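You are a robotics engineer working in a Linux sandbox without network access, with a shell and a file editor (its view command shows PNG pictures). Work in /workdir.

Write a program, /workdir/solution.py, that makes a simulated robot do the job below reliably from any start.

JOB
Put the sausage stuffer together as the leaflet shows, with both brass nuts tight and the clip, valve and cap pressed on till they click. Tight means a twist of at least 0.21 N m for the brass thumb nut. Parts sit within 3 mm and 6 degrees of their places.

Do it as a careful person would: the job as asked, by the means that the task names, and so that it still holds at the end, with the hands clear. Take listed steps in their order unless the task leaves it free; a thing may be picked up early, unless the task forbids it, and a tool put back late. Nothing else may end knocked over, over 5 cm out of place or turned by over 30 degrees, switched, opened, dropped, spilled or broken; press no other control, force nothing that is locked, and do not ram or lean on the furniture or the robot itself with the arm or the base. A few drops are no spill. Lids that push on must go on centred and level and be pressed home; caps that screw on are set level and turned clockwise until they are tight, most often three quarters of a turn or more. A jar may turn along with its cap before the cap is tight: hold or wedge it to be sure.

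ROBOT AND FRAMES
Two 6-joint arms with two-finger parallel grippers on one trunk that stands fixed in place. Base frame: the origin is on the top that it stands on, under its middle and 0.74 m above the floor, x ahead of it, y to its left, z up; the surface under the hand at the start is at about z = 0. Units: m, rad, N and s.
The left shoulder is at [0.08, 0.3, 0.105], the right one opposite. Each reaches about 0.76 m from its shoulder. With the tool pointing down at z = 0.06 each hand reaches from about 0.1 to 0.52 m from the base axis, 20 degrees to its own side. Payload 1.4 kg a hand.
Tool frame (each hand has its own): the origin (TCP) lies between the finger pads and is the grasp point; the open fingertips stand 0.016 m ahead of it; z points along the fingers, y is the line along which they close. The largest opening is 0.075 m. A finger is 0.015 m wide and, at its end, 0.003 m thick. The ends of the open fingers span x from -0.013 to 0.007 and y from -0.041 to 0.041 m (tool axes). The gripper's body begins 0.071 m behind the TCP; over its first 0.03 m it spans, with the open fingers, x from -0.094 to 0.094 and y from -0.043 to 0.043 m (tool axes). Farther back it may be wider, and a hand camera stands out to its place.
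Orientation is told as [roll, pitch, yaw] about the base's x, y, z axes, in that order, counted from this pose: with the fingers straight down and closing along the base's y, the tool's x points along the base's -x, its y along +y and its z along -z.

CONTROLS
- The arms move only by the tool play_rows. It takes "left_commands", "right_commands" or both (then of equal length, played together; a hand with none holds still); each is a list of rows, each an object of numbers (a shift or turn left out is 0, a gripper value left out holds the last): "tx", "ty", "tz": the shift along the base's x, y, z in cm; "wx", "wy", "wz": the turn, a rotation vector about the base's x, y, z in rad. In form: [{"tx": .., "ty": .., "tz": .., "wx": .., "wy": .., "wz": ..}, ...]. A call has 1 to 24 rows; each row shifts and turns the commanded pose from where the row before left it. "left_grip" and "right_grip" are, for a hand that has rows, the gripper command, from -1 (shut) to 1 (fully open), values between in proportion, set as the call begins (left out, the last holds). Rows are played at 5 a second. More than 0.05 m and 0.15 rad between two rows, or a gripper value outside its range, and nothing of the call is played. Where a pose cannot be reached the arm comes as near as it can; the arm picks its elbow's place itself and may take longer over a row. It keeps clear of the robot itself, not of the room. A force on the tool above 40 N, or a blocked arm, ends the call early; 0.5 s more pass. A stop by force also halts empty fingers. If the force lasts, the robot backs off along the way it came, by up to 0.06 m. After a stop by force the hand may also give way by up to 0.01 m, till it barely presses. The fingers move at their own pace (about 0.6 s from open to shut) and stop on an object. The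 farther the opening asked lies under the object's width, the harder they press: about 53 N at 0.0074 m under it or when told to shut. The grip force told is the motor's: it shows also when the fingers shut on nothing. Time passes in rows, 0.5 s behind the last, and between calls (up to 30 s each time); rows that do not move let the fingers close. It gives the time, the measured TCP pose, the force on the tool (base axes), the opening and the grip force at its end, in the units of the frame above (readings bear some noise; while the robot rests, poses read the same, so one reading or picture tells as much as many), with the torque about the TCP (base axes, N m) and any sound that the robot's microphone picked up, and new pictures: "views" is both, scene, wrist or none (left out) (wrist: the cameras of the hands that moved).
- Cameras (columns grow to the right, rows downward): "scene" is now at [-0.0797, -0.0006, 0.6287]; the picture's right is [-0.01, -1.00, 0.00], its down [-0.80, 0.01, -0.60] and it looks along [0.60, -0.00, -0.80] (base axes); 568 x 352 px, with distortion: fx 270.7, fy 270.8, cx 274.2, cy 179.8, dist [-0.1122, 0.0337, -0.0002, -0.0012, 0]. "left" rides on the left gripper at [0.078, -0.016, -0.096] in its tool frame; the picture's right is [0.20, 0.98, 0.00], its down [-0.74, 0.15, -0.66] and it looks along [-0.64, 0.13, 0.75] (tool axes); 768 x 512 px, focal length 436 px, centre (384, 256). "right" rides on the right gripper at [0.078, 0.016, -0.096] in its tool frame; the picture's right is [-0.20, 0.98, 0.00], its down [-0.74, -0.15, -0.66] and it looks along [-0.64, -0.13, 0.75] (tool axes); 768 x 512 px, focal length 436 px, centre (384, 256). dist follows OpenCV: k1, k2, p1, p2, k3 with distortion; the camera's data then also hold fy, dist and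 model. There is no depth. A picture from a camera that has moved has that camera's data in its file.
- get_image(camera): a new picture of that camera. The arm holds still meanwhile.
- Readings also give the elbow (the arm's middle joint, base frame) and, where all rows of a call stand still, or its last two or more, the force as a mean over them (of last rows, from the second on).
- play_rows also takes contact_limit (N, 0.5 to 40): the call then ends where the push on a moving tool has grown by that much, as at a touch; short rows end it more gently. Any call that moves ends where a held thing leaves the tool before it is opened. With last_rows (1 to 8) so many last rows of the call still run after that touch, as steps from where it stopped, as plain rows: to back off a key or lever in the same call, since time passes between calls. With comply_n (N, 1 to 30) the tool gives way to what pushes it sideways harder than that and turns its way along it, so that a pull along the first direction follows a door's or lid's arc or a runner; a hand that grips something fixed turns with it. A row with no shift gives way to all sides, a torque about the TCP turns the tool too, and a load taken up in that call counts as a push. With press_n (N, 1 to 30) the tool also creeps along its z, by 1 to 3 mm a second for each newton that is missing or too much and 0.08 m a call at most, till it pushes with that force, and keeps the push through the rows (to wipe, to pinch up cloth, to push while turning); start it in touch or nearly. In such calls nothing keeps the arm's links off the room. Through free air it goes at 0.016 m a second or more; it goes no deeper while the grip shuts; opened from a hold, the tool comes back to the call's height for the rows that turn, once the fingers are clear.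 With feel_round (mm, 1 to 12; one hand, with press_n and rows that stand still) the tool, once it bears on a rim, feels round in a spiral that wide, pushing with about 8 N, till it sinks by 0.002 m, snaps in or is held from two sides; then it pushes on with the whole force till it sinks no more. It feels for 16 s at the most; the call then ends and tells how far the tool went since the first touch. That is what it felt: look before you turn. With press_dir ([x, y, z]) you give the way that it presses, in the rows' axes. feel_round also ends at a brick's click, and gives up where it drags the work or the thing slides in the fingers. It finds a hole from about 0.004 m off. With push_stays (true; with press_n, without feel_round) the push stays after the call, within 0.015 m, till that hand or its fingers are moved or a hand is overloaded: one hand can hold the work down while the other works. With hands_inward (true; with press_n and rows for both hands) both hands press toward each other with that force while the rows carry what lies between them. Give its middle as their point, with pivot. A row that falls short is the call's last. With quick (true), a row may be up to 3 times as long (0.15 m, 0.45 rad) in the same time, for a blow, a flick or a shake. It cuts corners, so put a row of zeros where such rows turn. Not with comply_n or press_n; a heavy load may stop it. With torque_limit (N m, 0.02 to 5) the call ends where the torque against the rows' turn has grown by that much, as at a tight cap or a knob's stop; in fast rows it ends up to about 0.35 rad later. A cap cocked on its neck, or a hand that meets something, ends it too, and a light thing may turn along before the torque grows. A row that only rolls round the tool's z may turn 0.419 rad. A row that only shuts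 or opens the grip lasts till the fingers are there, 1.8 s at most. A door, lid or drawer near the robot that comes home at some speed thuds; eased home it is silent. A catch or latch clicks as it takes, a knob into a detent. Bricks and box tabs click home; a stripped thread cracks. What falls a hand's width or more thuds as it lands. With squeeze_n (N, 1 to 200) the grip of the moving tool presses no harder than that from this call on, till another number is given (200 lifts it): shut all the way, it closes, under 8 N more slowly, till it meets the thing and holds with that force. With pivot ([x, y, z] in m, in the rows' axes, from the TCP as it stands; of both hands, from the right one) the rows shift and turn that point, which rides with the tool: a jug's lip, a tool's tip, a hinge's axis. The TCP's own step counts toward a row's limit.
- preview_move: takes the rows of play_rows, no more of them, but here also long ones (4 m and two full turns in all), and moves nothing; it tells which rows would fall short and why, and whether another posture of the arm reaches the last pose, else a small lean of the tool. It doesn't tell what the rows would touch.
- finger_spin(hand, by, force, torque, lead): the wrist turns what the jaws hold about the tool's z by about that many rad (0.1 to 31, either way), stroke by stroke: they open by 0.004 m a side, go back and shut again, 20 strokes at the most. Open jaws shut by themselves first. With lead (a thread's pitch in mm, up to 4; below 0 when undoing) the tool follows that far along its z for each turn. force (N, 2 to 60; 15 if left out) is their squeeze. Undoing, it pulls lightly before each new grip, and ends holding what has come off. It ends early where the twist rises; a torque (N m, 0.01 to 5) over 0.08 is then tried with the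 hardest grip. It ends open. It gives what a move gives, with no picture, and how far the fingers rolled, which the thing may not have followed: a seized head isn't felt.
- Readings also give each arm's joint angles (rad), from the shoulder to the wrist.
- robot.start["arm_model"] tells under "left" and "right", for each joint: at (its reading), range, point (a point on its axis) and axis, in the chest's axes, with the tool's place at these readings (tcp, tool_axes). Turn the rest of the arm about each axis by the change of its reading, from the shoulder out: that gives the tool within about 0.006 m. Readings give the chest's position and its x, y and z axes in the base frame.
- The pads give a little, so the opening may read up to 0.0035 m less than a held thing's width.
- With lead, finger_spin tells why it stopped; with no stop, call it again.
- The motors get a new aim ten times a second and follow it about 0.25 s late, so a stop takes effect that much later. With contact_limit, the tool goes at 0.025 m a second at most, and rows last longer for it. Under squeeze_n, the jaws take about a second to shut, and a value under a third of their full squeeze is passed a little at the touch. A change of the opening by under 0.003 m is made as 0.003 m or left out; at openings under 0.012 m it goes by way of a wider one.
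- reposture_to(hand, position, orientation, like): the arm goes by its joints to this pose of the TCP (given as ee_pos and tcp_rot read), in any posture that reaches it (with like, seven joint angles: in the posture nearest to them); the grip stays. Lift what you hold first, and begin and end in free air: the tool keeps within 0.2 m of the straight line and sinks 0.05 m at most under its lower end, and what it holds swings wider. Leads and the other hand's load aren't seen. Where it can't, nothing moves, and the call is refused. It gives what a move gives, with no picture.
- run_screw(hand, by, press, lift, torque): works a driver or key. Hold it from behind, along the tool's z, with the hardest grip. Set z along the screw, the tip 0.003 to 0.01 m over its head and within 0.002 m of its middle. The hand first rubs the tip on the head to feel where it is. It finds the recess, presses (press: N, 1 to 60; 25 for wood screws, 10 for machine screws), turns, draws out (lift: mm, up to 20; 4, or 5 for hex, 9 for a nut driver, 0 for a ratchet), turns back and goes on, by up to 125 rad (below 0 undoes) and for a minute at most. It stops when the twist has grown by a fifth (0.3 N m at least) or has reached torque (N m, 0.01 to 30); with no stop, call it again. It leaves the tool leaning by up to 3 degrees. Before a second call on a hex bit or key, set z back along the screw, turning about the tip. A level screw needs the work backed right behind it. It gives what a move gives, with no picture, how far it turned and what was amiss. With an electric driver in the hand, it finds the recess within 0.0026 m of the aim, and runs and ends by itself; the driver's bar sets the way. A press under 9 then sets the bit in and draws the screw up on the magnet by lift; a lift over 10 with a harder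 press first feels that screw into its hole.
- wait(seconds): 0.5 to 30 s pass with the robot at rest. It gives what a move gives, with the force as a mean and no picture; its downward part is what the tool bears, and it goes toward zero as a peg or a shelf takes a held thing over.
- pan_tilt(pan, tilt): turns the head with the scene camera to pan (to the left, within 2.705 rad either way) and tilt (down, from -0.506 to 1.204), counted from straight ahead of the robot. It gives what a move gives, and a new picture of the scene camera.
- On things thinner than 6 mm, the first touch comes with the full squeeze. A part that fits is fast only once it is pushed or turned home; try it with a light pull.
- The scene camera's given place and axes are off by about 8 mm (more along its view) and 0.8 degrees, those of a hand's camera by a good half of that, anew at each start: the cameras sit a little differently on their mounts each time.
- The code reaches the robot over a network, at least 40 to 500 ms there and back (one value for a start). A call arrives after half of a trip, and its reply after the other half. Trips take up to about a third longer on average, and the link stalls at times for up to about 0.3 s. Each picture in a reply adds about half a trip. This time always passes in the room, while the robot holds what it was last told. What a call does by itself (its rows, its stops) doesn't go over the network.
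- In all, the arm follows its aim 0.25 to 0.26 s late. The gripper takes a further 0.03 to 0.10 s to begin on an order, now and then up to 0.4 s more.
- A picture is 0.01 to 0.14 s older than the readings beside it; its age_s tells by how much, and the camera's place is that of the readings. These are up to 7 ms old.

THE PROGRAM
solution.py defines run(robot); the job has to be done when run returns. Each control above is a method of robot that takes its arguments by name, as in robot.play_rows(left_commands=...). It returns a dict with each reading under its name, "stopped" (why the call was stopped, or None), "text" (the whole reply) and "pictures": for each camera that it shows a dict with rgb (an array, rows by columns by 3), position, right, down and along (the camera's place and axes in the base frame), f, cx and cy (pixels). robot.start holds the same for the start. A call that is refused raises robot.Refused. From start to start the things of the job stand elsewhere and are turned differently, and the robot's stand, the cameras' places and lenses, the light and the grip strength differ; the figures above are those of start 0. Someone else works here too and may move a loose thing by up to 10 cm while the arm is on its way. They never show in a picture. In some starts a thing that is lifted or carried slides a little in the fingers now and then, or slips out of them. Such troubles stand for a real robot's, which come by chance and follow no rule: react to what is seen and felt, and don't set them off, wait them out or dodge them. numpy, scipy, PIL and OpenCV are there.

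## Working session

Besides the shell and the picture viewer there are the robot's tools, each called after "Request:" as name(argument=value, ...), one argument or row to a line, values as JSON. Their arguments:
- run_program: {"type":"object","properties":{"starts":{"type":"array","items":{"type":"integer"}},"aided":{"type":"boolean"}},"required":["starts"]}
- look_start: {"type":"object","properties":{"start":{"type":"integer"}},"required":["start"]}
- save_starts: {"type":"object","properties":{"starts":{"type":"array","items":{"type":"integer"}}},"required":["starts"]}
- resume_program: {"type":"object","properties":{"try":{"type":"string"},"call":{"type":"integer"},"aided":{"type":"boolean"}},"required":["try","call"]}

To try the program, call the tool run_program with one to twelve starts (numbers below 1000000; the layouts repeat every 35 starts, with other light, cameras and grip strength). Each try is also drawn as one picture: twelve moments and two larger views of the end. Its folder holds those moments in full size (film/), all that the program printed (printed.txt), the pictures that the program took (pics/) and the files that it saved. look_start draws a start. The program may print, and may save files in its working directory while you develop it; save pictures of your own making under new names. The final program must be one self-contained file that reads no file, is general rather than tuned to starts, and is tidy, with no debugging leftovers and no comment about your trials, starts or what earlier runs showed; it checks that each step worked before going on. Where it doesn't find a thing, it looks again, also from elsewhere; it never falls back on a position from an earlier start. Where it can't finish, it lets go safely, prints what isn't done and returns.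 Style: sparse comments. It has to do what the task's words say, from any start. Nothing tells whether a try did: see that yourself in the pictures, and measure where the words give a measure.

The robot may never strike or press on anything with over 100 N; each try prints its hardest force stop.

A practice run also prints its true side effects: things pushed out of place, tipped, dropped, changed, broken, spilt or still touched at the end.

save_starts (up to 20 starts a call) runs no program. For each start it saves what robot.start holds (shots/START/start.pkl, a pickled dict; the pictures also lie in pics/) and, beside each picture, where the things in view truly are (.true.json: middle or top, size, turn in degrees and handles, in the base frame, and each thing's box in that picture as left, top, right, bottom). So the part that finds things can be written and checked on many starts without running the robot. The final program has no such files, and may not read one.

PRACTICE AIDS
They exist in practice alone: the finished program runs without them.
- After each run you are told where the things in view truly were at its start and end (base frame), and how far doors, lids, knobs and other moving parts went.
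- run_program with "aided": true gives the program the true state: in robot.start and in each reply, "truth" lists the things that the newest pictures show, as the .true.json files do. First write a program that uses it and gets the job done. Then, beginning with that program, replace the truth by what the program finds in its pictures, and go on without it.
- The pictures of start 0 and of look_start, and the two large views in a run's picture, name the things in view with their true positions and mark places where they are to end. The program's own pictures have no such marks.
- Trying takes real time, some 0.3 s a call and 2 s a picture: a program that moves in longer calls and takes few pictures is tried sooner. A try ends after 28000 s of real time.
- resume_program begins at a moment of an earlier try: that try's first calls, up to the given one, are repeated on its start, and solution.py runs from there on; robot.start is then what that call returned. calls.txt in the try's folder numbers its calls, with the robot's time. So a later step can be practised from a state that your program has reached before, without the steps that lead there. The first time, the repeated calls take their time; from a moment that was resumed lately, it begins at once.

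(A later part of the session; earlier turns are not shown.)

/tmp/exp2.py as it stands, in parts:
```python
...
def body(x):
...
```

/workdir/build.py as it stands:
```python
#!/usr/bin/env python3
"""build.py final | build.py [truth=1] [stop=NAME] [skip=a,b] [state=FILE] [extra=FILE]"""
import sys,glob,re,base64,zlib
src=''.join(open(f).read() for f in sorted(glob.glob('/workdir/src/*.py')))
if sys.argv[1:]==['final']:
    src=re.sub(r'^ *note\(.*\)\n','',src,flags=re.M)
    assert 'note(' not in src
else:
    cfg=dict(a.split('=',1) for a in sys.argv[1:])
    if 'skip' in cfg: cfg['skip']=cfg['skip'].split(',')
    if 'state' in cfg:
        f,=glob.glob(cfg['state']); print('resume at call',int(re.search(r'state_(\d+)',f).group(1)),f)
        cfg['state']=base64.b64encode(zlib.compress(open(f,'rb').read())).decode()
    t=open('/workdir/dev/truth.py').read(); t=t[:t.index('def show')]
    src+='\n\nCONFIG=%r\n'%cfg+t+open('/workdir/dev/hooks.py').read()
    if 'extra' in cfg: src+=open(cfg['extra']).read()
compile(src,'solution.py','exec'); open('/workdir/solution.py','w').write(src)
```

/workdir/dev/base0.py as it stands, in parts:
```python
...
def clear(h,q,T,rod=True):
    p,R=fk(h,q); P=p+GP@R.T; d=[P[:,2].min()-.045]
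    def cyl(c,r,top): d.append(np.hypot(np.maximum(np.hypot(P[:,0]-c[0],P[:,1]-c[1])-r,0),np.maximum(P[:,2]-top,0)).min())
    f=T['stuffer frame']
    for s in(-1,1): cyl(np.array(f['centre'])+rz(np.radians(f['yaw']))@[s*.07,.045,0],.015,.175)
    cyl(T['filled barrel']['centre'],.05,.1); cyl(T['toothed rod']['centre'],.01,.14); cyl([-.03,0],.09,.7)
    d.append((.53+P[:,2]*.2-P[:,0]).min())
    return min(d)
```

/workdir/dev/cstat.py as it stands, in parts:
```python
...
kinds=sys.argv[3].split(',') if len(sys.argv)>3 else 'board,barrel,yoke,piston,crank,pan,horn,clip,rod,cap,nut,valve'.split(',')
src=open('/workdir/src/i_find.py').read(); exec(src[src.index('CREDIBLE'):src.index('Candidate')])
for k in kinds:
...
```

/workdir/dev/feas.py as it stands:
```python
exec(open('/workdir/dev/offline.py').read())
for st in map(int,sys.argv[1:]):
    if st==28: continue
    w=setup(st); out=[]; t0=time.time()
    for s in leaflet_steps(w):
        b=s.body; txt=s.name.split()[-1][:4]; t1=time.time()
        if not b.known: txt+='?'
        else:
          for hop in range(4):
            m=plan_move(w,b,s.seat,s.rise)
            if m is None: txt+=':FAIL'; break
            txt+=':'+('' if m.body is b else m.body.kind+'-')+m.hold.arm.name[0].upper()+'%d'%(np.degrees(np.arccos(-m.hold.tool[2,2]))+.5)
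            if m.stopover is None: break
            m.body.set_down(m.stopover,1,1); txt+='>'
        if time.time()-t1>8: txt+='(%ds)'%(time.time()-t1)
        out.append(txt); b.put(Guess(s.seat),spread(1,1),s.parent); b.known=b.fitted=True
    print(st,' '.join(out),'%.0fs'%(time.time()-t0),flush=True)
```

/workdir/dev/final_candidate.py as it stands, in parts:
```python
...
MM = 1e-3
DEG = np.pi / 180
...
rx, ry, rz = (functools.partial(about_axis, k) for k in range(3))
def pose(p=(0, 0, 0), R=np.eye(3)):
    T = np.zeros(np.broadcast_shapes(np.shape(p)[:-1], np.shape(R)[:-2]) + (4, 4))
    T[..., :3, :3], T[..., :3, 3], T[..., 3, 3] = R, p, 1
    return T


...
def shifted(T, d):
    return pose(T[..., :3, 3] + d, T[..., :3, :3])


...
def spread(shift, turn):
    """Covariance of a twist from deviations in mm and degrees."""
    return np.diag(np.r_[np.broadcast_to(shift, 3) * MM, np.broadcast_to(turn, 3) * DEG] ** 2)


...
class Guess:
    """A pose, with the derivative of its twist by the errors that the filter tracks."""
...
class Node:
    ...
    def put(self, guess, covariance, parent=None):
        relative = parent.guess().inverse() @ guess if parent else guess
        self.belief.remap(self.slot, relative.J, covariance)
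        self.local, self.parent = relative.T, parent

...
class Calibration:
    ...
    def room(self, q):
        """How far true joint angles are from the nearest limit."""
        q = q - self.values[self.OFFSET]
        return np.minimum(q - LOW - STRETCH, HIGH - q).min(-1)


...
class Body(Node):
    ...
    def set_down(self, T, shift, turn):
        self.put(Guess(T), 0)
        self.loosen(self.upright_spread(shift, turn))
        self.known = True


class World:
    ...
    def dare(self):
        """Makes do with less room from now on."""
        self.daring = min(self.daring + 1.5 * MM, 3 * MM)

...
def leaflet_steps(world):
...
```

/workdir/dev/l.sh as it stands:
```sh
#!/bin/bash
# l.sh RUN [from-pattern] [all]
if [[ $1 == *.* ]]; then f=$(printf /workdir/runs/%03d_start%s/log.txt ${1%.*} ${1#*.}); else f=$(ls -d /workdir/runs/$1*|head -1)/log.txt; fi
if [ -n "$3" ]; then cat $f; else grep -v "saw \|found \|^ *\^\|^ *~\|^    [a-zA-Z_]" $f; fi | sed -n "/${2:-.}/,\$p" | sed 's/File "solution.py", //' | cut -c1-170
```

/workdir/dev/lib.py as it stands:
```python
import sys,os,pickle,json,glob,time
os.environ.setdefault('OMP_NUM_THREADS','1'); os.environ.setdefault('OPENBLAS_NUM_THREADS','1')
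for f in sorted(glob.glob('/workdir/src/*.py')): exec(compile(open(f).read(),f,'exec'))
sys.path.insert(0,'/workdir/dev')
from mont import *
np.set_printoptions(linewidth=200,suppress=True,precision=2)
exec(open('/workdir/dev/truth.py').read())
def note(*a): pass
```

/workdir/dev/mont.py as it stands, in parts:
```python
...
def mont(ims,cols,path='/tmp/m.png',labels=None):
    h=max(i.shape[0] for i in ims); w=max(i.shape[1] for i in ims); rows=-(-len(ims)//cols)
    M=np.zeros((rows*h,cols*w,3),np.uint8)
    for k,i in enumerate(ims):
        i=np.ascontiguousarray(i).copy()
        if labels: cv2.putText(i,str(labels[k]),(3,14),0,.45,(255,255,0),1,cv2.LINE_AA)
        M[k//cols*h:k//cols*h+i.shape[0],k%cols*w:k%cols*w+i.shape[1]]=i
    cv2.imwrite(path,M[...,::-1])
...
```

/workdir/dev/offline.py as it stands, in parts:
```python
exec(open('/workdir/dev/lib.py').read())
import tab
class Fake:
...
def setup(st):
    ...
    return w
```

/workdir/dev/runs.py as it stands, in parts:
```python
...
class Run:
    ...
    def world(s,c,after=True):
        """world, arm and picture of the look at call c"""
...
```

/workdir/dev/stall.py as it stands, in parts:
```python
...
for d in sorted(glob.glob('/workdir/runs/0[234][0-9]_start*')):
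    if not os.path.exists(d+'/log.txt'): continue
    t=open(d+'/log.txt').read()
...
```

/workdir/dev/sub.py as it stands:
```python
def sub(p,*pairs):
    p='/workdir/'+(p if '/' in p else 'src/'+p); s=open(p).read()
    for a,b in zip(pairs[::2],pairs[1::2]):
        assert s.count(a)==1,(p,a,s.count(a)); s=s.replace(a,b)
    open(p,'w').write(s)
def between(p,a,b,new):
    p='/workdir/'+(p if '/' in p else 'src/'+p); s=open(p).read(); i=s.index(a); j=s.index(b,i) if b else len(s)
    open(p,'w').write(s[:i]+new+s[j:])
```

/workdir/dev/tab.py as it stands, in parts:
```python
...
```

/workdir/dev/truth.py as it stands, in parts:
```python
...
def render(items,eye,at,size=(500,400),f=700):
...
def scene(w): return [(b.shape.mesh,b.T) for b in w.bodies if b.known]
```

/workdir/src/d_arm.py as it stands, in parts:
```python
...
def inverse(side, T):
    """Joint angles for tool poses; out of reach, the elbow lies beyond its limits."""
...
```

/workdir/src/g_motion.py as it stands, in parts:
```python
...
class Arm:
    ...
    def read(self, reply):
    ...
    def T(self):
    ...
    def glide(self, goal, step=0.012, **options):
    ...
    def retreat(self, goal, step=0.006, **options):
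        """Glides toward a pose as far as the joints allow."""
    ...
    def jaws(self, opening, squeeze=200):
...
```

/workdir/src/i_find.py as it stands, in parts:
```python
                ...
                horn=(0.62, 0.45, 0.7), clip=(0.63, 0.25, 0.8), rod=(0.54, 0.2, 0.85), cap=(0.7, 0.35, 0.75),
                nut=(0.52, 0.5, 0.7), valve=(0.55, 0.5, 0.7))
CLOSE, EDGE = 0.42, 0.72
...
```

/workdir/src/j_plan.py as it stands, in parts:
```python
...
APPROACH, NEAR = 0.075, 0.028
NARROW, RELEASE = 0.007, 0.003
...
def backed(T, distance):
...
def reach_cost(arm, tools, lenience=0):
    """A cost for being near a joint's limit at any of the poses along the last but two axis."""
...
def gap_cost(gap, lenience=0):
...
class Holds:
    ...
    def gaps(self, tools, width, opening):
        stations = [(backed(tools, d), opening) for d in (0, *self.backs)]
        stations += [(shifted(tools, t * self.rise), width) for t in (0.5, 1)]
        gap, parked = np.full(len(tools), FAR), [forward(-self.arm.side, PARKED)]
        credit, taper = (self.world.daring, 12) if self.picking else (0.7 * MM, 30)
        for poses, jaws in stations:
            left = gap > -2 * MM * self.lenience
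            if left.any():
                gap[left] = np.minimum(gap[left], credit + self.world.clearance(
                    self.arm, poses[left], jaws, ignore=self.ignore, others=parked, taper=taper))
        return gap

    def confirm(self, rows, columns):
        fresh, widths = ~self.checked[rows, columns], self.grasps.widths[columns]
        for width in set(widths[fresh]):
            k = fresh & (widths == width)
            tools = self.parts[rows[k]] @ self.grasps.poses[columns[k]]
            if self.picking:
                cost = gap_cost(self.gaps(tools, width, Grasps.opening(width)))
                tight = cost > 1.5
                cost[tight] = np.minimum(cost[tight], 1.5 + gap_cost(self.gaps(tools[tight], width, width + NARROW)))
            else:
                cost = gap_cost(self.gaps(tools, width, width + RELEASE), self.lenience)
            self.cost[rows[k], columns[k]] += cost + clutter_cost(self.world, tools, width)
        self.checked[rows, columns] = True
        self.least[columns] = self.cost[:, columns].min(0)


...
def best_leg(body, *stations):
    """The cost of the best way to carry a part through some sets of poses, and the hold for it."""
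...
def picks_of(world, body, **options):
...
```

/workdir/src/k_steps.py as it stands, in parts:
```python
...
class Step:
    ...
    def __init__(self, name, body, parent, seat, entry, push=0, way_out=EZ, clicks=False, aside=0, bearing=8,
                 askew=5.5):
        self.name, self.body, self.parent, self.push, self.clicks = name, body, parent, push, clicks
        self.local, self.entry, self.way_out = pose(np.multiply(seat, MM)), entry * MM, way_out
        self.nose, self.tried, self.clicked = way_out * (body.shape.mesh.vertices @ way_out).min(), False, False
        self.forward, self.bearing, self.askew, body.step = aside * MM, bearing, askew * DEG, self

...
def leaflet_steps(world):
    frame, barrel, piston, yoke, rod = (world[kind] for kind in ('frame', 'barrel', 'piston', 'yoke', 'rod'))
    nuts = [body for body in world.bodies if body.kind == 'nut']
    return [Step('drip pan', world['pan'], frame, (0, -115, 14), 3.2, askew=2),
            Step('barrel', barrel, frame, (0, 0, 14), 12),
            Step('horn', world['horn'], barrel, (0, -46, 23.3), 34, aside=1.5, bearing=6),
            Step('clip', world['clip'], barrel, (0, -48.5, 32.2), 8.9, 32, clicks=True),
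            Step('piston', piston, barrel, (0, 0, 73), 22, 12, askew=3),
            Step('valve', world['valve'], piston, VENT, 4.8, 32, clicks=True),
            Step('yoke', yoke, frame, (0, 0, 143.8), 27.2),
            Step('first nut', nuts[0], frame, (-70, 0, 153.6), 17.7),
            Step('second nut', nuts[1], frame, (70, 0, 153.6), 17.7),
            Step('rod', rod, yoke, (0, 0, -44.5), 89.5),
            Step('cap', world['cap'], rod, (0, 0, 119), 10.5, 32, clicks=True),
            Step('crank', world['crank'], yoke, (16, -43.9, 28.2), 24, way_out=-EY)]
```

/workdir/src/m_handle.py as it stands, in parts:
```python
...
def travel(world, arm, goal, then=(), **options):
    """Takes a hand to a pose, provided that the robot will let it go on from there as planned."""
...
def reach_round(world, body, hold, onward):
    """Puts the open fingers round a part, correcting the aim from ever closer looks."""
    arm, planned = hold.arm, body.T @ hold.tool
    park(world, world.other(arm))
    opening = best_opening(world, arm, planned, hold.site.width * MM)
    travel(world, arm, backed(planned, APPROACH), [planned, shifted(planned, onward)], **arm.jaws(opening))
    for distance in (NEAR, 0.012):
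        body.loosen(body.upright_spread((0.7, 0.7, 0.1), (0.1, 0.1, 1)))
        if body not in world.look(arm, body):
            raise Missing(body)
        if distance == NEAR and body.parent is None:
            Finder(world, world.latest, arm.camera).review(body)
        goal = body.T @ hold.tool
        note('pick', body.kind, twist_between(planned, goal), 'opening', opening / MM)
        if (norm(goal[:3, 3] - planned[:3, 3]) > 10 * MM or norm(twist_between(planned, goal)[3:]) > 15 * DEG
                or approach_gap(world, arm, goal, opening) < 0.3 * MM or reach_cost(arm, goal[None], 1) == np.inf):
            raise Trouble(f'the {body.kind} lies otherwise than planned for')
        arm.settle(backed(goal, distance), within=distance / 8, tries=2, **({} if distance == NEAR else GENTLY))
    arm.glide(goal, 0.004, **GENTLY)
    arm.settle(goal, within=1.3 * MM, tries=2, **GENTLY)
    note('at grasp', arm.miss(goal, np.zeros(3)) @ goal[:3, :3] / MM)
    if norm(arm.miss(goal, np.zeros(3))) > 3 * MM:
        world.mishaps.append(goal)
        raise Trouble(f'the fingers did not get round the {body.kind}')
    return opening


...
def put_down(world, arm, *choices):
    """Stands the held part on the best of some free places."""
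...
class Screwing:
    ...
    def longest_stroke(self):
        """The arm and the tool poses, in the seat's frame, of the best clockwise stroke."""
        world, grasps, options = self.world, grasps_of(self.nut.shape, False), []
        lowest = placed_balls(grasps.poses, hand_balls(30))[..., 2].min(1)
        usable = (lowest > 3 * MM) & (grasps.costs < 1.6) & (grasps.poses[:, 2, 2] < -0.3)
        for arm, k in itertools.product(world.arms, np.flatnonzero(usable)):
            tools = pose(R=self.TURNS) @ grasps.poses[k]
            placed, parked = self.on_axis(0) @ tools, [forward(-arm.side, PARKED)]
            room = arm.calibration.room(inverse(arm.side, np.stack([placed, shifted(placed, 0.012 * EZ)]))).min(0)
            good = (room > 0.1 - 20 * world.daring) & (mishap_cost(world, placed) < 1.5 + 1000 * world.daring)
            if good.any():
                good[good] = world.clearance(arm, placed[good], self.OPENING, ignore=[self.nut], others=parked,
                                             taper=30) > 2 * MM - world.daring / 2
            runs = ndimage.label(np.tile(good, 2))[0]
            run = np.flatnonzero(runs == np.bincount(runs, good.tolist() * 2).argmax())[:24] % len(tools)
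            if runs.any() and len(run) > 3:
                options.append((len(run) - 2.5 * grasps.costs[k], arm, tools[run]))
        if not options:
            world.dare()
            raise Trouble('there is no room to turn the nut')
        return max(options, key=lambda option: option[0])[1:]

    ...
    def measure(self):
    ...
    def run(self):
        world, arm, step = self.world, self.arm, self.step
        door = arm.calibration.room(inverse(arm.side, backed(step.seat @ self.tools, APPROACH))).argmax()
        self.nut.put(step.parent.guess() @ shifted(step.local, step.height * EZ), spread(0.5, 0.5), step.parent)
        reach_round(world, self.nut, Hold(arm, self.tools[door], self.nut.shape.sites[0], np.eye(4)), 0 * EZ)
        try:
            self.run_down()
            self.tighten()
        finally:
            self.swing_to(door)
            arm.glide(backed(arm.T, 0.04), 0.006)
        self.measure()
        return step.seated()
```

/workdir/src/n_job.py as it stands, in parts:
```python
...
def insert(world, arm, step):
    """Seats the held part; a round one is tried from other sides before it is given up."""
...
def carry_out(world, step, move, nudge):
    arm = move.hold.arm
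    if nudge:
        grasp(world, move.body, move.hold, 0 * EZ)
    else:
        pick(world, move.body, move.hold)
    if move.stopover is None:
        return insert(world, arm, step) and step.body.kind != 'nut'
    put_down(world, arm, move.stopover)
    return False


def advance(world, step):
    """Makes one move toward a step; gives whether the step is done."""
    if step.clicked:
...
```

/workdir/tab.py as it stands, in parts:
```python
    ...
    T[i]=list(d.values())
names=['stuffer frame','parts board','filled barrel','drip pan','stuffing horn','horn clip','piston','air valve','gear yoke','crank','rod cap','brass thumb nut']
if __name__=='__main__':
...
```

View /tmp/m.png

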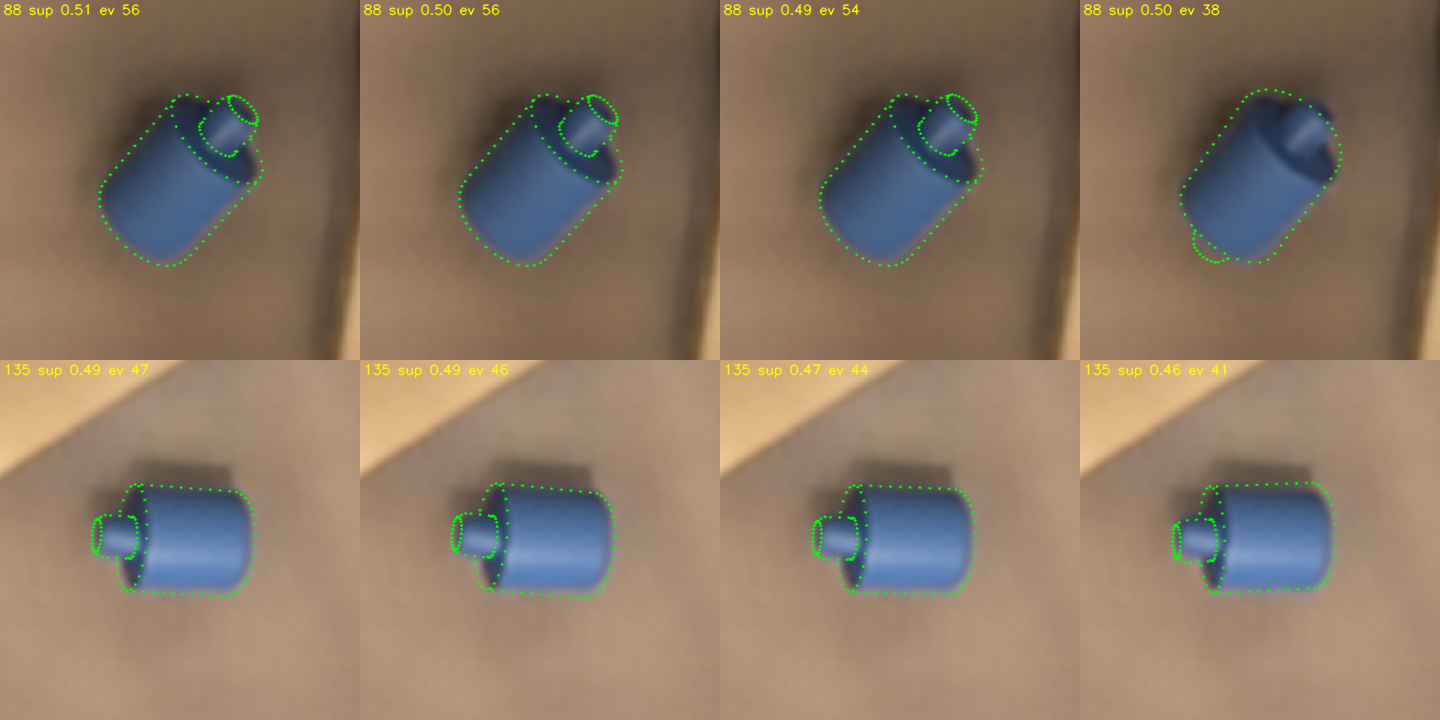

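```bash
cd /workdir && cat > /tmp/e.py <<'EOF'
import sys; sys.path.insert(0,'dev')
from sub import *
sub('i_find.py',"valve=(0.55, 0.5, 0.7))","valve=(0.47, 0.5, 0.7))")
sub('k_steps.py',"22, 12, askew=3)","22, 12, askew=2)",
"self.forward, self.bearing, self.askew, body.step = aside * MM, bearing, askew * DEG, self",
"self.forward, self.bearing, self.askew, self.stopovers, body.step = aside * MM, bearing, askew * DEG, 0, self")
sub('j_plan.py',"else (0.7 * MM, 30)","else (0.7 * MM + self.world.daring / 2, 30)")
sub('n_job.py',"""    put_down(world, arm, move.stopover)
    return False
""","""    put_down(world, arm, move.stopover)
    step.stopovers += 1
    if step.stopovers > 2:
        world.dare()
    return False
""")
sub('m_handle.py',"""    travel(world, arm, backed(planned, APPROACH), [planned, shifted(planned, onward)], **arm.jaws(opening))
""","""    doors = np.array([backed(planned, distance) for distance in (APPROACH, 0.055, 0.04)])
    door = doors[np.minimum(arm.calibration.room(inverse(arm.side, doors)), 0).argmax()]
    travel(world, arm, door, [planned, shifted(planned, onward)], **arm.jaws(opening))
""","""                options.append((len(run) - 2.5 * grasps.costs[k], arm, tools[run]))
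""","""                awkward = min(reach_cost(arm, backed(placed[run, None], APPROACH)).min(), 6)
                options.append((len(run) - 2.5 * grasps.costs[k] - awkward, arm, tools[run]))
""","""            arm.glide(backed(arm.T, 0.04), 0.006)
        self.measure()""","""            arm.retreat(backed(arm.T, 0.04))
        self.measure()""")
EOF
python3 /tmp/e.py; (python3 dev/feas.py 0 1 2 3 4 5 6 7 8 9 10 11 12 13 14 15 16 > /tmp/f1.txt 2>&1 & python3 dev/feas.py 17 18 19 20 21 22 23 24 25 26 27 29 30 31 32 33 34 > /tmp/f2.txt 2>&1; wait); cat /tmp/f1.txt /tmp/f2.txt
```

```text
Traceback (most recent call last):
  File "/workdir/dev/feas.py", line 14, in <module>
    m.body.set_down(m.stopover,1,1); txt+='>'
    ~~~~~~~~~~~~~~~^^^^^^^^^^^^^^^^
  File "/workdir/src/h_world.py", line 68, in set_down
    self.loosen(self.upright_spread(shift, turn))
                ~~~~~~~~~~~~~~~~~~~^^^^^^^^^^^^^
  File "/workdir/src/h_world.py", line 45, in upright_spread
    return upright_spread(self.T, self.shape, shift, turn)
  File "/workdir/src/h_world.py", line 29, in upright_spread
    A = adjoint(inv(T) @ pose(apply(T, shape.mesh.centre)))
                         ~~~~^^^^^^^^^^^^^^^^^^^^^^^^^^^^^
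  File "/workdir/src/a_geometry.py", line 54, in pose
    T[..., :3, :3], T[..., :3, 3], T[..., 3, 3] = R, p, 1
                    ~^^^^^^^^^^^^
ValueError: could not broadcast input array from shape (4,4) into shape (4,3)
Traceback (most recent call last):
  File "/workdir/dev/feas.py", line 14, in <module>
    m.body.set_down(m.stopover,1,1); txt+='>'
    ~~~~~~~~~~~~~~~^^^^^^^^^^^^^^^^
  File "/workdir/src/h_world.py", line 68, in set_down
    self.loosen(self.upright_spread(shift, turn))
                ~~~~~~~~~~~~~~~~~~~^^^^^^^^^^^^^
  File "/workdir/src/h_world.py", line 45, in upright_spread
    return upright_spread(self.T, self.shape, shift, turn)
  File "/workdir/src/h_world.py", line 29, in upright_spread
    A = adjoint(inv(T) @ pose(apply(T, shape.mesh.centre)))
                         ~~~~^^^^^^^^^^^^^^^^^^^^^^^^^^^^^
  File "/workdir/src/a_geometry.py", line 54, in pose
    T[..., :3, :3], T[..., :3, 3], T[..., 3, 3] = R, p, 1
                    ~^^^^^^^^^^^^
ValueError: could not broadcast input array from shape (4,4) into shape (4,3)
```

```bash
cd /workdir && sed -i 's/m.body.set_down(m.stopover,1,1)/m.body.set_down(m.stopover[0],1,1)/' dev/feas.py && sed -i "s/            if m.stopover is None: break/            if m.stopover is None:\n                g=w.clearance(m.hold.arm,(all_alike(b,s.seat)@inv(m.hold.turn)@m.hold.turn@m.hold.tool),m.hold.site.width*MM+RELEASE,ignore=[b],others=[forward(-m.hold.arm.side,PARKED)],taper=30).max()\/MM\n                txt+='(%.1f)'%g if g<2 else ''\n                break/" dev/feas.py && (timeout 560 python3 dev/feas.py 0 1 2 3 4 5 6 7 8 9 10 11 12 13 14 15 16 > /tmp/f1.txt 2>&1 & timeout 560 python3 dev/feas.py 17 18 19 20 21 22 23 24 25 26 27 29 30 31 32 33 34 > /tmp/f2.txt 2>&1; wait); cat /tmp/f1.txt /tmp/f2.txt
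```

```text
0 pan:R10 barr:L30 horn:L10>:L10(1.1) clip:L10(1.8) pist:L30 valv:R80>:R70(33s) yoke:L30 nut:R40 nut:L30 rod:L50 cap:L40 cran:R50 49s
1 pan:L40 barr:L30 horn:L30(1.2) clip:L40 pist:L20 valv:R110>:R70(37s) yoke:R0>:L40 nut:R20>:L30(13s) nut:R40 rod:L50 cap:R50 cran:R30 63s
2 pan:L0 barr:L30 horn:L10>:L40 clip:L0>:L40 pist:L20 valv:R80 yoke:L30 nut:L40 nut:L30 rod:L50 cap:R40>:L40(13s) cran:R0>:R40 37s
3 pan:L0 barr:L40 horn:L20(1.8) clip:R40 pist:L20 valv:R90>:R80(39s) yoke:R60 nut:L30 nut:R30 rod:L50 cap:R50 cran:R40 51s
4 pan:L0 barr:R30 horn:L20(0.6) clip:L40 pist:L30 valv:R90>:R70(43s) yoke:R0>:R40 nut:R40 nut:R30 rod:R50 cap:R40 cran:R0>:R40 56s
5 pan:R0 barr:L30 horn:R40 clip:L40 pist:L40 valv:R80>:R80(56s) yoke:L50 nut:R40 nut:R30 rod:R50 cap:R40 cran:R0>:R40 66s
6 pan:L0 barr:L30 horn:L30 clip? pist:L10>:L20 valv:R50(1.8) yoke:R10>:L30 nut:R20>:L20(10s) nut:R40 rod:L40 cap:L40 cran:R10>:R40 32s
7 pan:L10 barr:L30 horn:L40 clip:R40 pist:FAIL valv:R140>:R70(30s) yoke:L40 nut:R40 nut:R30 rod:R50 cap:L40 cran:R0>:R40 51s
8 pan:L0 barr:L30 horn? clip:L40 pist:L20 valv:R80(1.6)(8s) yoke:R0>:L30 nut:L20 nut:L40 rod:L50 cap:R20>:L40(11s) cran:R0>:R40 30s
9 pan:R0 barr:L30 horn:L40 clip:R50 pist:L50>:R30 valv:R90>:R70(38s) yoke:L50 nut:R40 nut:R30 rod:R50 cap:R40 cran:R0>:R40 48s
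10 pan:L10 barr:R40 horn:L40 clip:L40 pist:L30 valv:R80 yoke:R0>:R30 nut:R30 nut:R20 rod:R50 cap:R50 cran? 14s
11 pan:L0 barr:L30 horn:L30(1.8) clip:L40 pist:L30 valv:R90>:R70(33s) yoke:L50 nut:R50 nut:R30 rod:L50 cap:L40 cran:R0>:R40 43s
17 pan? barr:L20 horn:L10>:L40 clip:L20>:L40 pist:L20 valv:R100>:R70(36s) yoke:R0>:L40 nut:R40 nut:R30 rod:L50 cap:L40 cran:R30 61s
18 pan:L10 barr:L40 horn:L40 clip:L40 pist:L20>:R30 valv:R70>:R80(31s) yoke:L50 nut:R40 nut? rod:R50 cap:R40 cran:R0>:R40 43s
19 pan:L0 barr:L40 horn:L40 clip? pist:L10>:L20 valv:R80(8s) yoke:R40 nut:FAIL nut:R30 rod:L50 cap:R40 cran:R0>:R30 24s
20 pan:L10 barr:L40 horn:R50>:L40 clip:L30(1.9) pist:L20 valv:R70(1.2) yoke:R40 nut:rod-R30>:R40(25s) nut:R30 rod:R80 cap:L40 cran:R0>:R40 46s
21 pan:R0 barr:L20>:R30 horn:L40 clip:L40 pist:L10>:R20 valv:FAIL yoke:R0>:R40 nut:L30 nut:R40 rod:R50 cap:R40 cran:R40 22s
22 pan:L10 barr:L40>:L30 horn:L40 clip:L0>:L40 pist:L20 valv:rod-L30>:R50>:R80(46s) yoke:L0>:L30 nut:L30 nut:L30 rod:L80 cap:L40 cran:L30 61s
23 pan:L10 barr:L20>:R30 horn:L40 clip:L0>:L40 pist:L30 valv:L60(1.0)(12s) yoke:L40 nut:R10>:L30(15s) nut:R50 rod:L50 cap:R50 cran:R0>:R40 47s
24 pan:L10 barr:L30 horn:L40 clip:L30(1.9) pist:L30>:L20 valv:R70(1.2) yoke:R0>:L30 nut:L50 nut:R40 rod:L40 cap:R70 cran:R0>:R40 27s
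25 pan:L0 barr:L30 horn:L40 clip:L40 pist:L30>:L20 valv:R90>:R80(31s) yoke:R0>:L30 nut:R50 nut:R30 rod:L50 cap:L40 cran:R10>:R30 48s
26 pan:L10 barr:L30 horn:L30 clip? pist:L30 valv:L90>:R80(31s) yoke:L0>:L30 nut:L40 nut:L60 rod:L40 cap:L30 cran:R0>:R50 48s
27 pan:L0 barr:L20>:L30 horn:L40 clip:L40 pist:L20 valv:R110>:R80(31s) yoke:R30 nut:R50 nut:R30 rod:R40 cap:R30 cran:R30 44s
29 pan:L10 barr:L20 horn:L40 clip:L40 pist:L30 valv:rod-R30>:R50>:R70(38s) yoke:L30 nut:L20 nut:R40 rod:R80 cap:L40 cran:R0>:R40 51s
30 pan:L10 barr:L40 horn? clip:L40 pist:L20 valv:R70(1.7) yoke:L30 nut:R20>:L20(10s) nut:R40 rod:L40 cap:L40 cran:R0>:R40 24s
```

```bash
cd /workdir && cat > /tmp/e.py <<'EOF'
import sys; sys.path.insert(0,'dev')
from sub import *
sub('j_plan.py',"cost = gap_cost(self.gaps(tools, width, width + RELEASE), self.lenience)","cost = 1.6 * gap_cost(self.gaps(tools, width, width + RELEASE), self.lenience)")
EOF
python3 /tmp/e.py; sed -i "s/            if m is None: txt+=':FAIL'; break/            while m is None and w.daring<0.0029:\n                w.dare(); txt+='!'; m=plan_move(w,b,s.seat,s.rise)\n            if m is None: txt+=':FAIL'; break/; s/b=s.body; txt/w.daring=0; b=s.body; txt/" dev/feas.py; (timeout 570 python3 dev/feas.py 7 4 0 1 3 12 13 14 15 16 > /tmp/f1.txt 2>&1 & timeout 570 python3 dev/feas.py 19 21 11 31 32 33 34 23 20 > /tmp/f2.txt 2>&1; wait); cat /tmp/f1.txt /tmp/f2.txt
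```

```text
7 pan:L10 barr:L40 horn:L40 clip:R40 pist!:L10>:L20(9s) valv:R140>:R80(30s) yoke:L40 nut:R40 nut:R30 rod:R50 cap:L40 cran:R0>:R40 56s
4 pan:L0 barr:R30 horn:L20(1.8) clip:L40 pist:L30 valv:R90>:R80(41s) yoke:R0>:R40 nut:R40 nut:R30 rod:R50 cap:R40 cran:R0>:R40 54s
0 pan:R10 barr:L30 horn:L10>:L10(1.1) clip:L10 pist:L30 valv:R80>:R70(34s) yoke:L30 nut:R40 nut:L30 rod:L50 cap:L40 cran:R50 45s
1 pan:L40 barr:L40 horn:L30 clip:L40 pist:L20 valv:R110>:R80(43s) yoke:R0>:L40 nut:R20>:L30(15s) nut:R40 rod:L50 cap:R50 cran:R30 72s
3 pan:L0 barr:L40 horn:L20(1.8) clip:R40 pist:L20 valv:R90>:R80(45s) yoke:R60 nut:L30 nut:R30 rod:L50 cap:R50 cran:R40 55s
12 pan:L0 barr:L40 horn:L10>:L40 clip:L40 pist:L20 valv:R80(8s) yoke:R40 nut:R40 nut:R30 rod:R50 cap:R40 cran:R20>:R30 26s
13 pan:L0 barr:L30>:L40 horn:L0>:L40 clip:L40 pist:L10>:L20 valv:R90>:R80(49s) yoke:L30 nut:L30 nut:R40 rod:L40 cap:L40 cran:R40>:L30 70s
14 pan:R10 barr:L30 horn:L10>:R0 clip:L0>:R0 pist:L10>:L20 valv:R90>:L80(54s) yoke:L50 nut:R20 nut:R30 rod:R40 cap:R30 cran? 69s
15 pan? barr:L30 horn:L40 clip:L40 pist:L20 valv:R100>:R80(43s) yoke:R0>:L30 nut:L40 nut:R30 rod:L50 cap:R20>:L40(15s) cran:R30 67s
16 pan:L10 barr:L20>:L30 horn:L40 clip:L0>:L40 pist:L20 valv:L80(10s) yoke:L30 nut:L40 nut:L30 rod:L50 cap:L40 cran:R0>:L30 30s
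19 pan:L0 barr:L40 horn:L40 clip? pist:L10>:L20 valv:R80(11s) yoke:R40 nut!!:FAIL(13s) nut:R30 rod:L50 cap:R40 cran:R0>:R30 39s
21 pan:R0 barr:L20>:R30 horn:L40 clip:L40 pist:L10>:R20 valv!:R90>:R80(31s) yoke:R0>:R40 nut:L30 nut:R40 rod:R50 cap:R40 cran:R40 44s
11 pan:L0 barr:L40 horn:L30 clip:L40 pist:L30 valv:R90>:R80(36s) yoke:L50 nut:R50 nut:R30 rod:L50 cap:L40 cran:R0>:R40 48s
31 pan:L10 barr:L30 horn:L10>:L40 clip:L40 pist:L30 valv:R80(8s) yoke:L40 nut:R80 nut:R30 rod:L60 cap:R40 cran:R10>:R40 22s
32 pan:L10 barr:R40 horn:L40 clip:L40 pist:L40 valv:R80 yoke:L50 nut:R40 nut:R30 rod:R50 cap:R40 cran:R30 15s
33 pan:L10 barr:R40 horn:L20(1.8) clip:L40 pist:L20 valv:R80>:R80(37s) yoke:L40 nut!!:FAIL(10s) nut:R30 rod:L50 cap:R40 cran:R30 55s
34 pan:L0 barr:L40 horn:L20>:L40 clip:L40 pist? valv:L80(11s) yoke:R0>:L30 nut:R20>:L20(14s) nut:R40 rod:L40 cap:R20>:L30(14s) cran:R20>:R40 49s
23 pan:L10 barr:L20>:R30 horn:L40 clip:L0>:L40 pist:L30 valv:L60(1.0)(13s) yoke:L40 nut:R10>:L30(13s) nut:R50 rod:L50 cap:R50 cran:R0>:R40 45s
20 pan:L10 barr:L40 horn:R50>:L40 clip:L30(1.9) pist:L20 valv:R80 yoke:R40 nut:rod-R30>:R40(23s) nut:R30 rod:R80 cap:L40 cran:R0>:R40 45s
```

```bash
cd /workdir && cat > /tmp/a.py <<'EOF'
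exec(open('/workdir/dev/offline.py').read())
ims=[]
for st in (19,33):
    w=setup(st)
    for t in tab.T[st]:
        if t['name'] in ('brass thumb nut','parts board','toothed rod','rod cap','crank'): print(st,t['name'],t['centre'],t.get('tilt'),t['yaw'])
    for s in leaflet_steps(w):
        b=s.body
        if b.kind=='nut': break
        b.put(Guess(s.seat),spread(1,1),s.parent); b.known=b.fitted=True
    ims.append(render(scene(w),b.middle+(-.15,-.05,.2),b.middle))
    for rough in (False,True):
        print(best_leg(b,picks_of(w,b,rough=rough))[0])
mont(ims,2)
EOF
python3 /tmp/a.py; ls runs | grep -E "start(19|33|369|383|404|418)$"
```

```text
19 toothed rod [0.413, -0.11, 0.075] 0 -87.0
19 crank [0.244, -0.285, 0.01] 0 -7.0
19 brass thumb nut [0.574, -0.156, 0.009] 0 -31.0
19 brass thumb nut [0.4, -0.268, 0.019] 0 -32.0
19 rod cap [0.338, -0.347, 0.011] 0 116.0
19 parts board [0.419, -0.215, 0.017] 0 -87.0
inf
inf
33 toothed rod [0.438, -0.12, 0.075] 0 -90.0
33 crank [0.305, -0.309, 0.01] 0 161.0
33 brass thumb nut [0.593, -0.169, 0.009] 0 -52.0
33 brass thumb nut [0.315, -0.206, 0.009] 0 50.0
33 rod cap [0.499, -0.174, 0.011] 0 144.0
33 parts board [0.438, -0.225, 0.017] 0 -90.0
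inf
inf
028_start19
028_start33
032_start19
032_start33
035_start19
```

View /tmp/m.png

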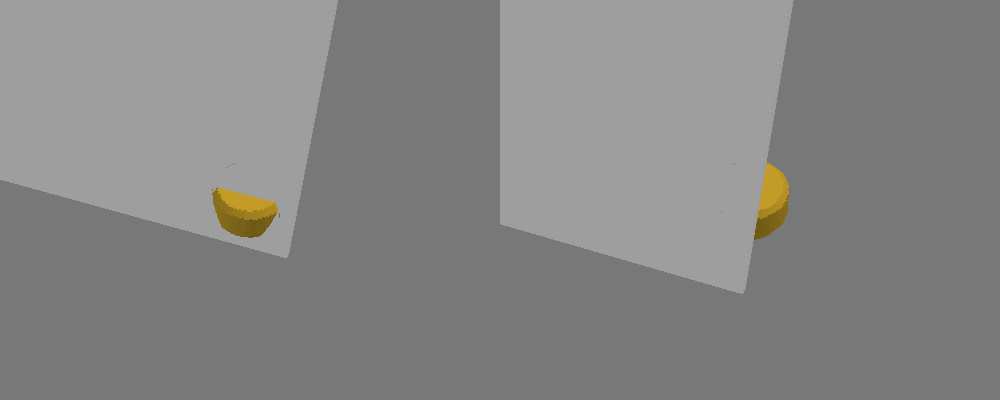

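```bash
cd /workdir && python3 - <<'EOF'
exec(open('/workdir/dev/offline.py').read())
for st in (19,33):
    print([ (t['centre'],t['yaw']) for t in tab.T[st] if t['name']=='leaflet'])
    for d in glob.glob('runs/03*_start%d'%st):
        print(d,[l.strip()[:80] for l in open(d+'/log.txt') if 'FOUND leaflet' in l or 'move nut' in l][:5])
    w=setup(st); w['leaflet'].set_down(pose((.56,w['frame'].T[1,3]+0.04,0),rz(-np.pi/2)),1,1)
    for s in leaflet_steps(w):
        b=s.body
        if b.kind=='nut': break
        b.put(Guess(s.seat),spread(1,1),s.parent); b.known=b.fitted=True
    print(best_leg(b,picks_of(w,b))[0])
EOF
./build.py setbacks=12 && python3 dev/undef.py
```

```text
[]
runs/035_start19 ['#0 0s FOUND leaflet [601.95  98.35 133.67] sup 0.72 col 0.75 len 841 sur 7.1 0', '#927 1592s move nut right False', '#1102 1996s move nut right False']
runs/032_start19 ['#0 0s FOUND leaflet [601.95  98.35 133.67] sup 0.72 col 0.75 len 841 sur 7.1 0']
1.9884276473195803
[]
runs/032_start33 ['#0 0s FOUND leaflet [604.93  93.4  133.64] sup 0.70 col 0.78 len 962 sur 3.8 0', '#558 1075s move nut left False', '#691 1436s move nut right False']
2.10290030356958
undefined set()
once ['__getitem__', '__getattr__', 'io', '__matmul__'] ['__str__']
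```

```bash
cd /workdir && dev/l.sh 45.388 "= barrel" | grep -v "search\|cand\|rub " | sed -n 1,75p | cut -c1-140
```

```text
#444 975s ===== barrel
#445 975s move barrel left False 
#455 998s pick barrel [0.1 0.2 -0.0 | -0.1 0.0 -0.1] opening 22.20
#457 1001s pick barrel [0.5 0.3 -0.4 | -1.1 0.1 -1.3] opening 22.20
#460 1008s at grasp [0.07 0.41 0.1 ]
#461 1010s width 4.20 2.20
#477 1038s look barrel [4.9 -2.5 42.9 | -1.0 -1.0 -1.2]
#481 1046s look barrel [0.1 0.2 19.6 | 0.0 -0.3 0.1]
#484 1051s look barrel [-0.5 -2.8 14.1 | -0.4 0.3 -0.2]
#485 1056s    reply: stopped in row 4 (left hand): the force on the tool changed by as much as was asked
#488 1058s look barrel [-0.8 -2.6 13.9 | -0.1 0.1 -0.3]
#488 1058s probe in by -1.91
#503 1084s look barrel [-0.2 1.1 14.0 | 0.0 -0.3 -0.5]
#503 1084s coaxed 11 [-0.2 1.1 14.0 | 0.0 -0.3 -0.5]
#506 1089s look barrel [1.4 -0.1 19.5 | 0.2 -0.3 0.0]
#509 1095s look barrel [-1.3 -2.4 14.1 | -0.1 0.2 -0.1]
#510 1100s    reply: stopped in row 5 (left hand): the force on the tool changed by as much as was asked
#513 1102s look barrel [-0.0 -1.0 15.8 | 0.1 0.0 -0.2]
#513 1102s probe in by -3.76
#538 1146s look barrel [-0.7 1.6 15.4 | 0.6 -0.1 -0.6]
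#538 1146s coaxed 21 [-0.7 1.6 15.4 | 0.6 -0.1 -0.6]
#542 1153s look barrel [0.9 0.5 20.5 | 0.2 -0.2 -0.1]
#545 1159s look barrel [0.4 -0.2 15.6 | -0.2 0.1 0.0]
#546 1164s    reply: stopped in row 4 (left hand): the force on the tool changed by as much as was asked
#549 1165s look barrel [0.2 -0.6 14.1 | -0.1 -0.0 0.1]
#549 1165s probe in by -2.11
#574 1209s look barrel [-1.3 -1.8 14.4 | 0.5 1.0 -1.3]
#574 1209s coaxed 21 [-1.3 -1.8 14.4 | 0.5 1.0 -1.3]
#575 1215s TROUBLE in hand the barrel does not go in
#575 1215s TROUBLE the barrel does not go in
#588 1244s    reply: stopped in row 6 (left hand): the force on the tool changed by as much as was asked
#589 1245s put down [0.31 0.78 0.64]
#597 1261s inspect barrel left
#603 1276s inspect barrel left
#604 1276s move barrel left False 
#610 1285s pick barrel [0.1 0.0 0.0 | 0.1 0.0 0.1] opening 30.20
#612 1288s pick barrel [0.8 -0.0 -0.3 | -0.7 0.0 -1.3] opening 30.20
#616 1297s at grasp [-0.4   0.22 -0.41]
#617 1298s width 3.20 2.20
#633 1323s look barrel [3.6 -11.7 38.3 | -2.3 -0.4 -0.9]
#637 1331s look barrel [1.2 -0.5 17.7 | -0.2 -0.2 -0.3]
#640 1336s look barrel [1.4 -0.4 17.4 | -0.1 -0.2 -0.2]
#641 1342s    reply: stopped in row 7 (left hand): the force on the tool changed by as much as was asked
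#644 1343s look barrel [0.0 -1.2 6.3 | -0.4 0.1 0.0]
#644 1343s probe in by 5.68
#647 1348s look barrel [-0.0 -1.2 0.2 | -0.1 -0.3 -0.1]
#647 1348s slid 0.16
#651 1357s look barrel [-0.0 -0.5 -0.7 | 0.0 -0.1 -1.2]
#651 1357s ===== horn
#652 1357s move horn left False 
#657 1368s    reply: left hand would fall short: row 24 (row 24: the arm would meet the robot's body; short by 0.008 m and 0.017 rad; no cle
#657 1368s barred left left hand would fall short: row 24 (row 24: the arm would meet the robot's body; short by 0.008 m and 0.017 rad; no c
#657 1368s TROUBLE the left arm would meet the robot
#662 1377s inspect horn left
#663 1377s TROUBLE there is no way to take the horn
#668 1390s inspect horn left
#669 1390s move horn left False 
#671 1390s    reply: left hand would fall short: row 16 (row 16: the arm would meet the robot's body; short by 0.052 m and 0.017 rad; anothe
#671 1390s barred left left hand would fall short: row 16 (row 16: the arm would meet the robot's body; short by 0.052 m and 0.017 rad; anot
#671 1390s TROUBLE the left arm would meet the robot
#676 1402s inspect horn left
#677 1402s move horn left False 
#678 1402s    reply: left hand would fall short: row 24 (row 24: the arm would meet the robot's body; short by 0.006 m and 0.0 rad; no clear
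#678 1402s barred left left hand would fall short: row 24 (row 24: the arm would meet the robot's body; short by 0.006 m and 0.0 rad; no cle
#678 1402s TROUBLE the left arm would meet the robot
#683 1414s inspect horn left
#684 1414s TROUBLE there is no way to take the horn
#689 1426s inspect horn left
#690 1426s move horn left False 
#691 1426s    reply: left hand would fall short: row 24 (row 24: the arm would meet the robot's body; short by 0.004 m and 0.0 rad; no clear
#691 1426s barred left left hand would fall short: row 24 (row 24: the arm would meet the robot's body; short by 0.004 m and 0.0 rad; no cle
#691 1426s TROUBLE the left arm would meet the robot
#696 1438s inspect horn left
#697 1438s move horn left False 
#699 1438s    reply: left hand would fall short: row 10, 11 (row 10: the arm would meet the robot's body; short by 0.054 m and 0.017 rad; an
```

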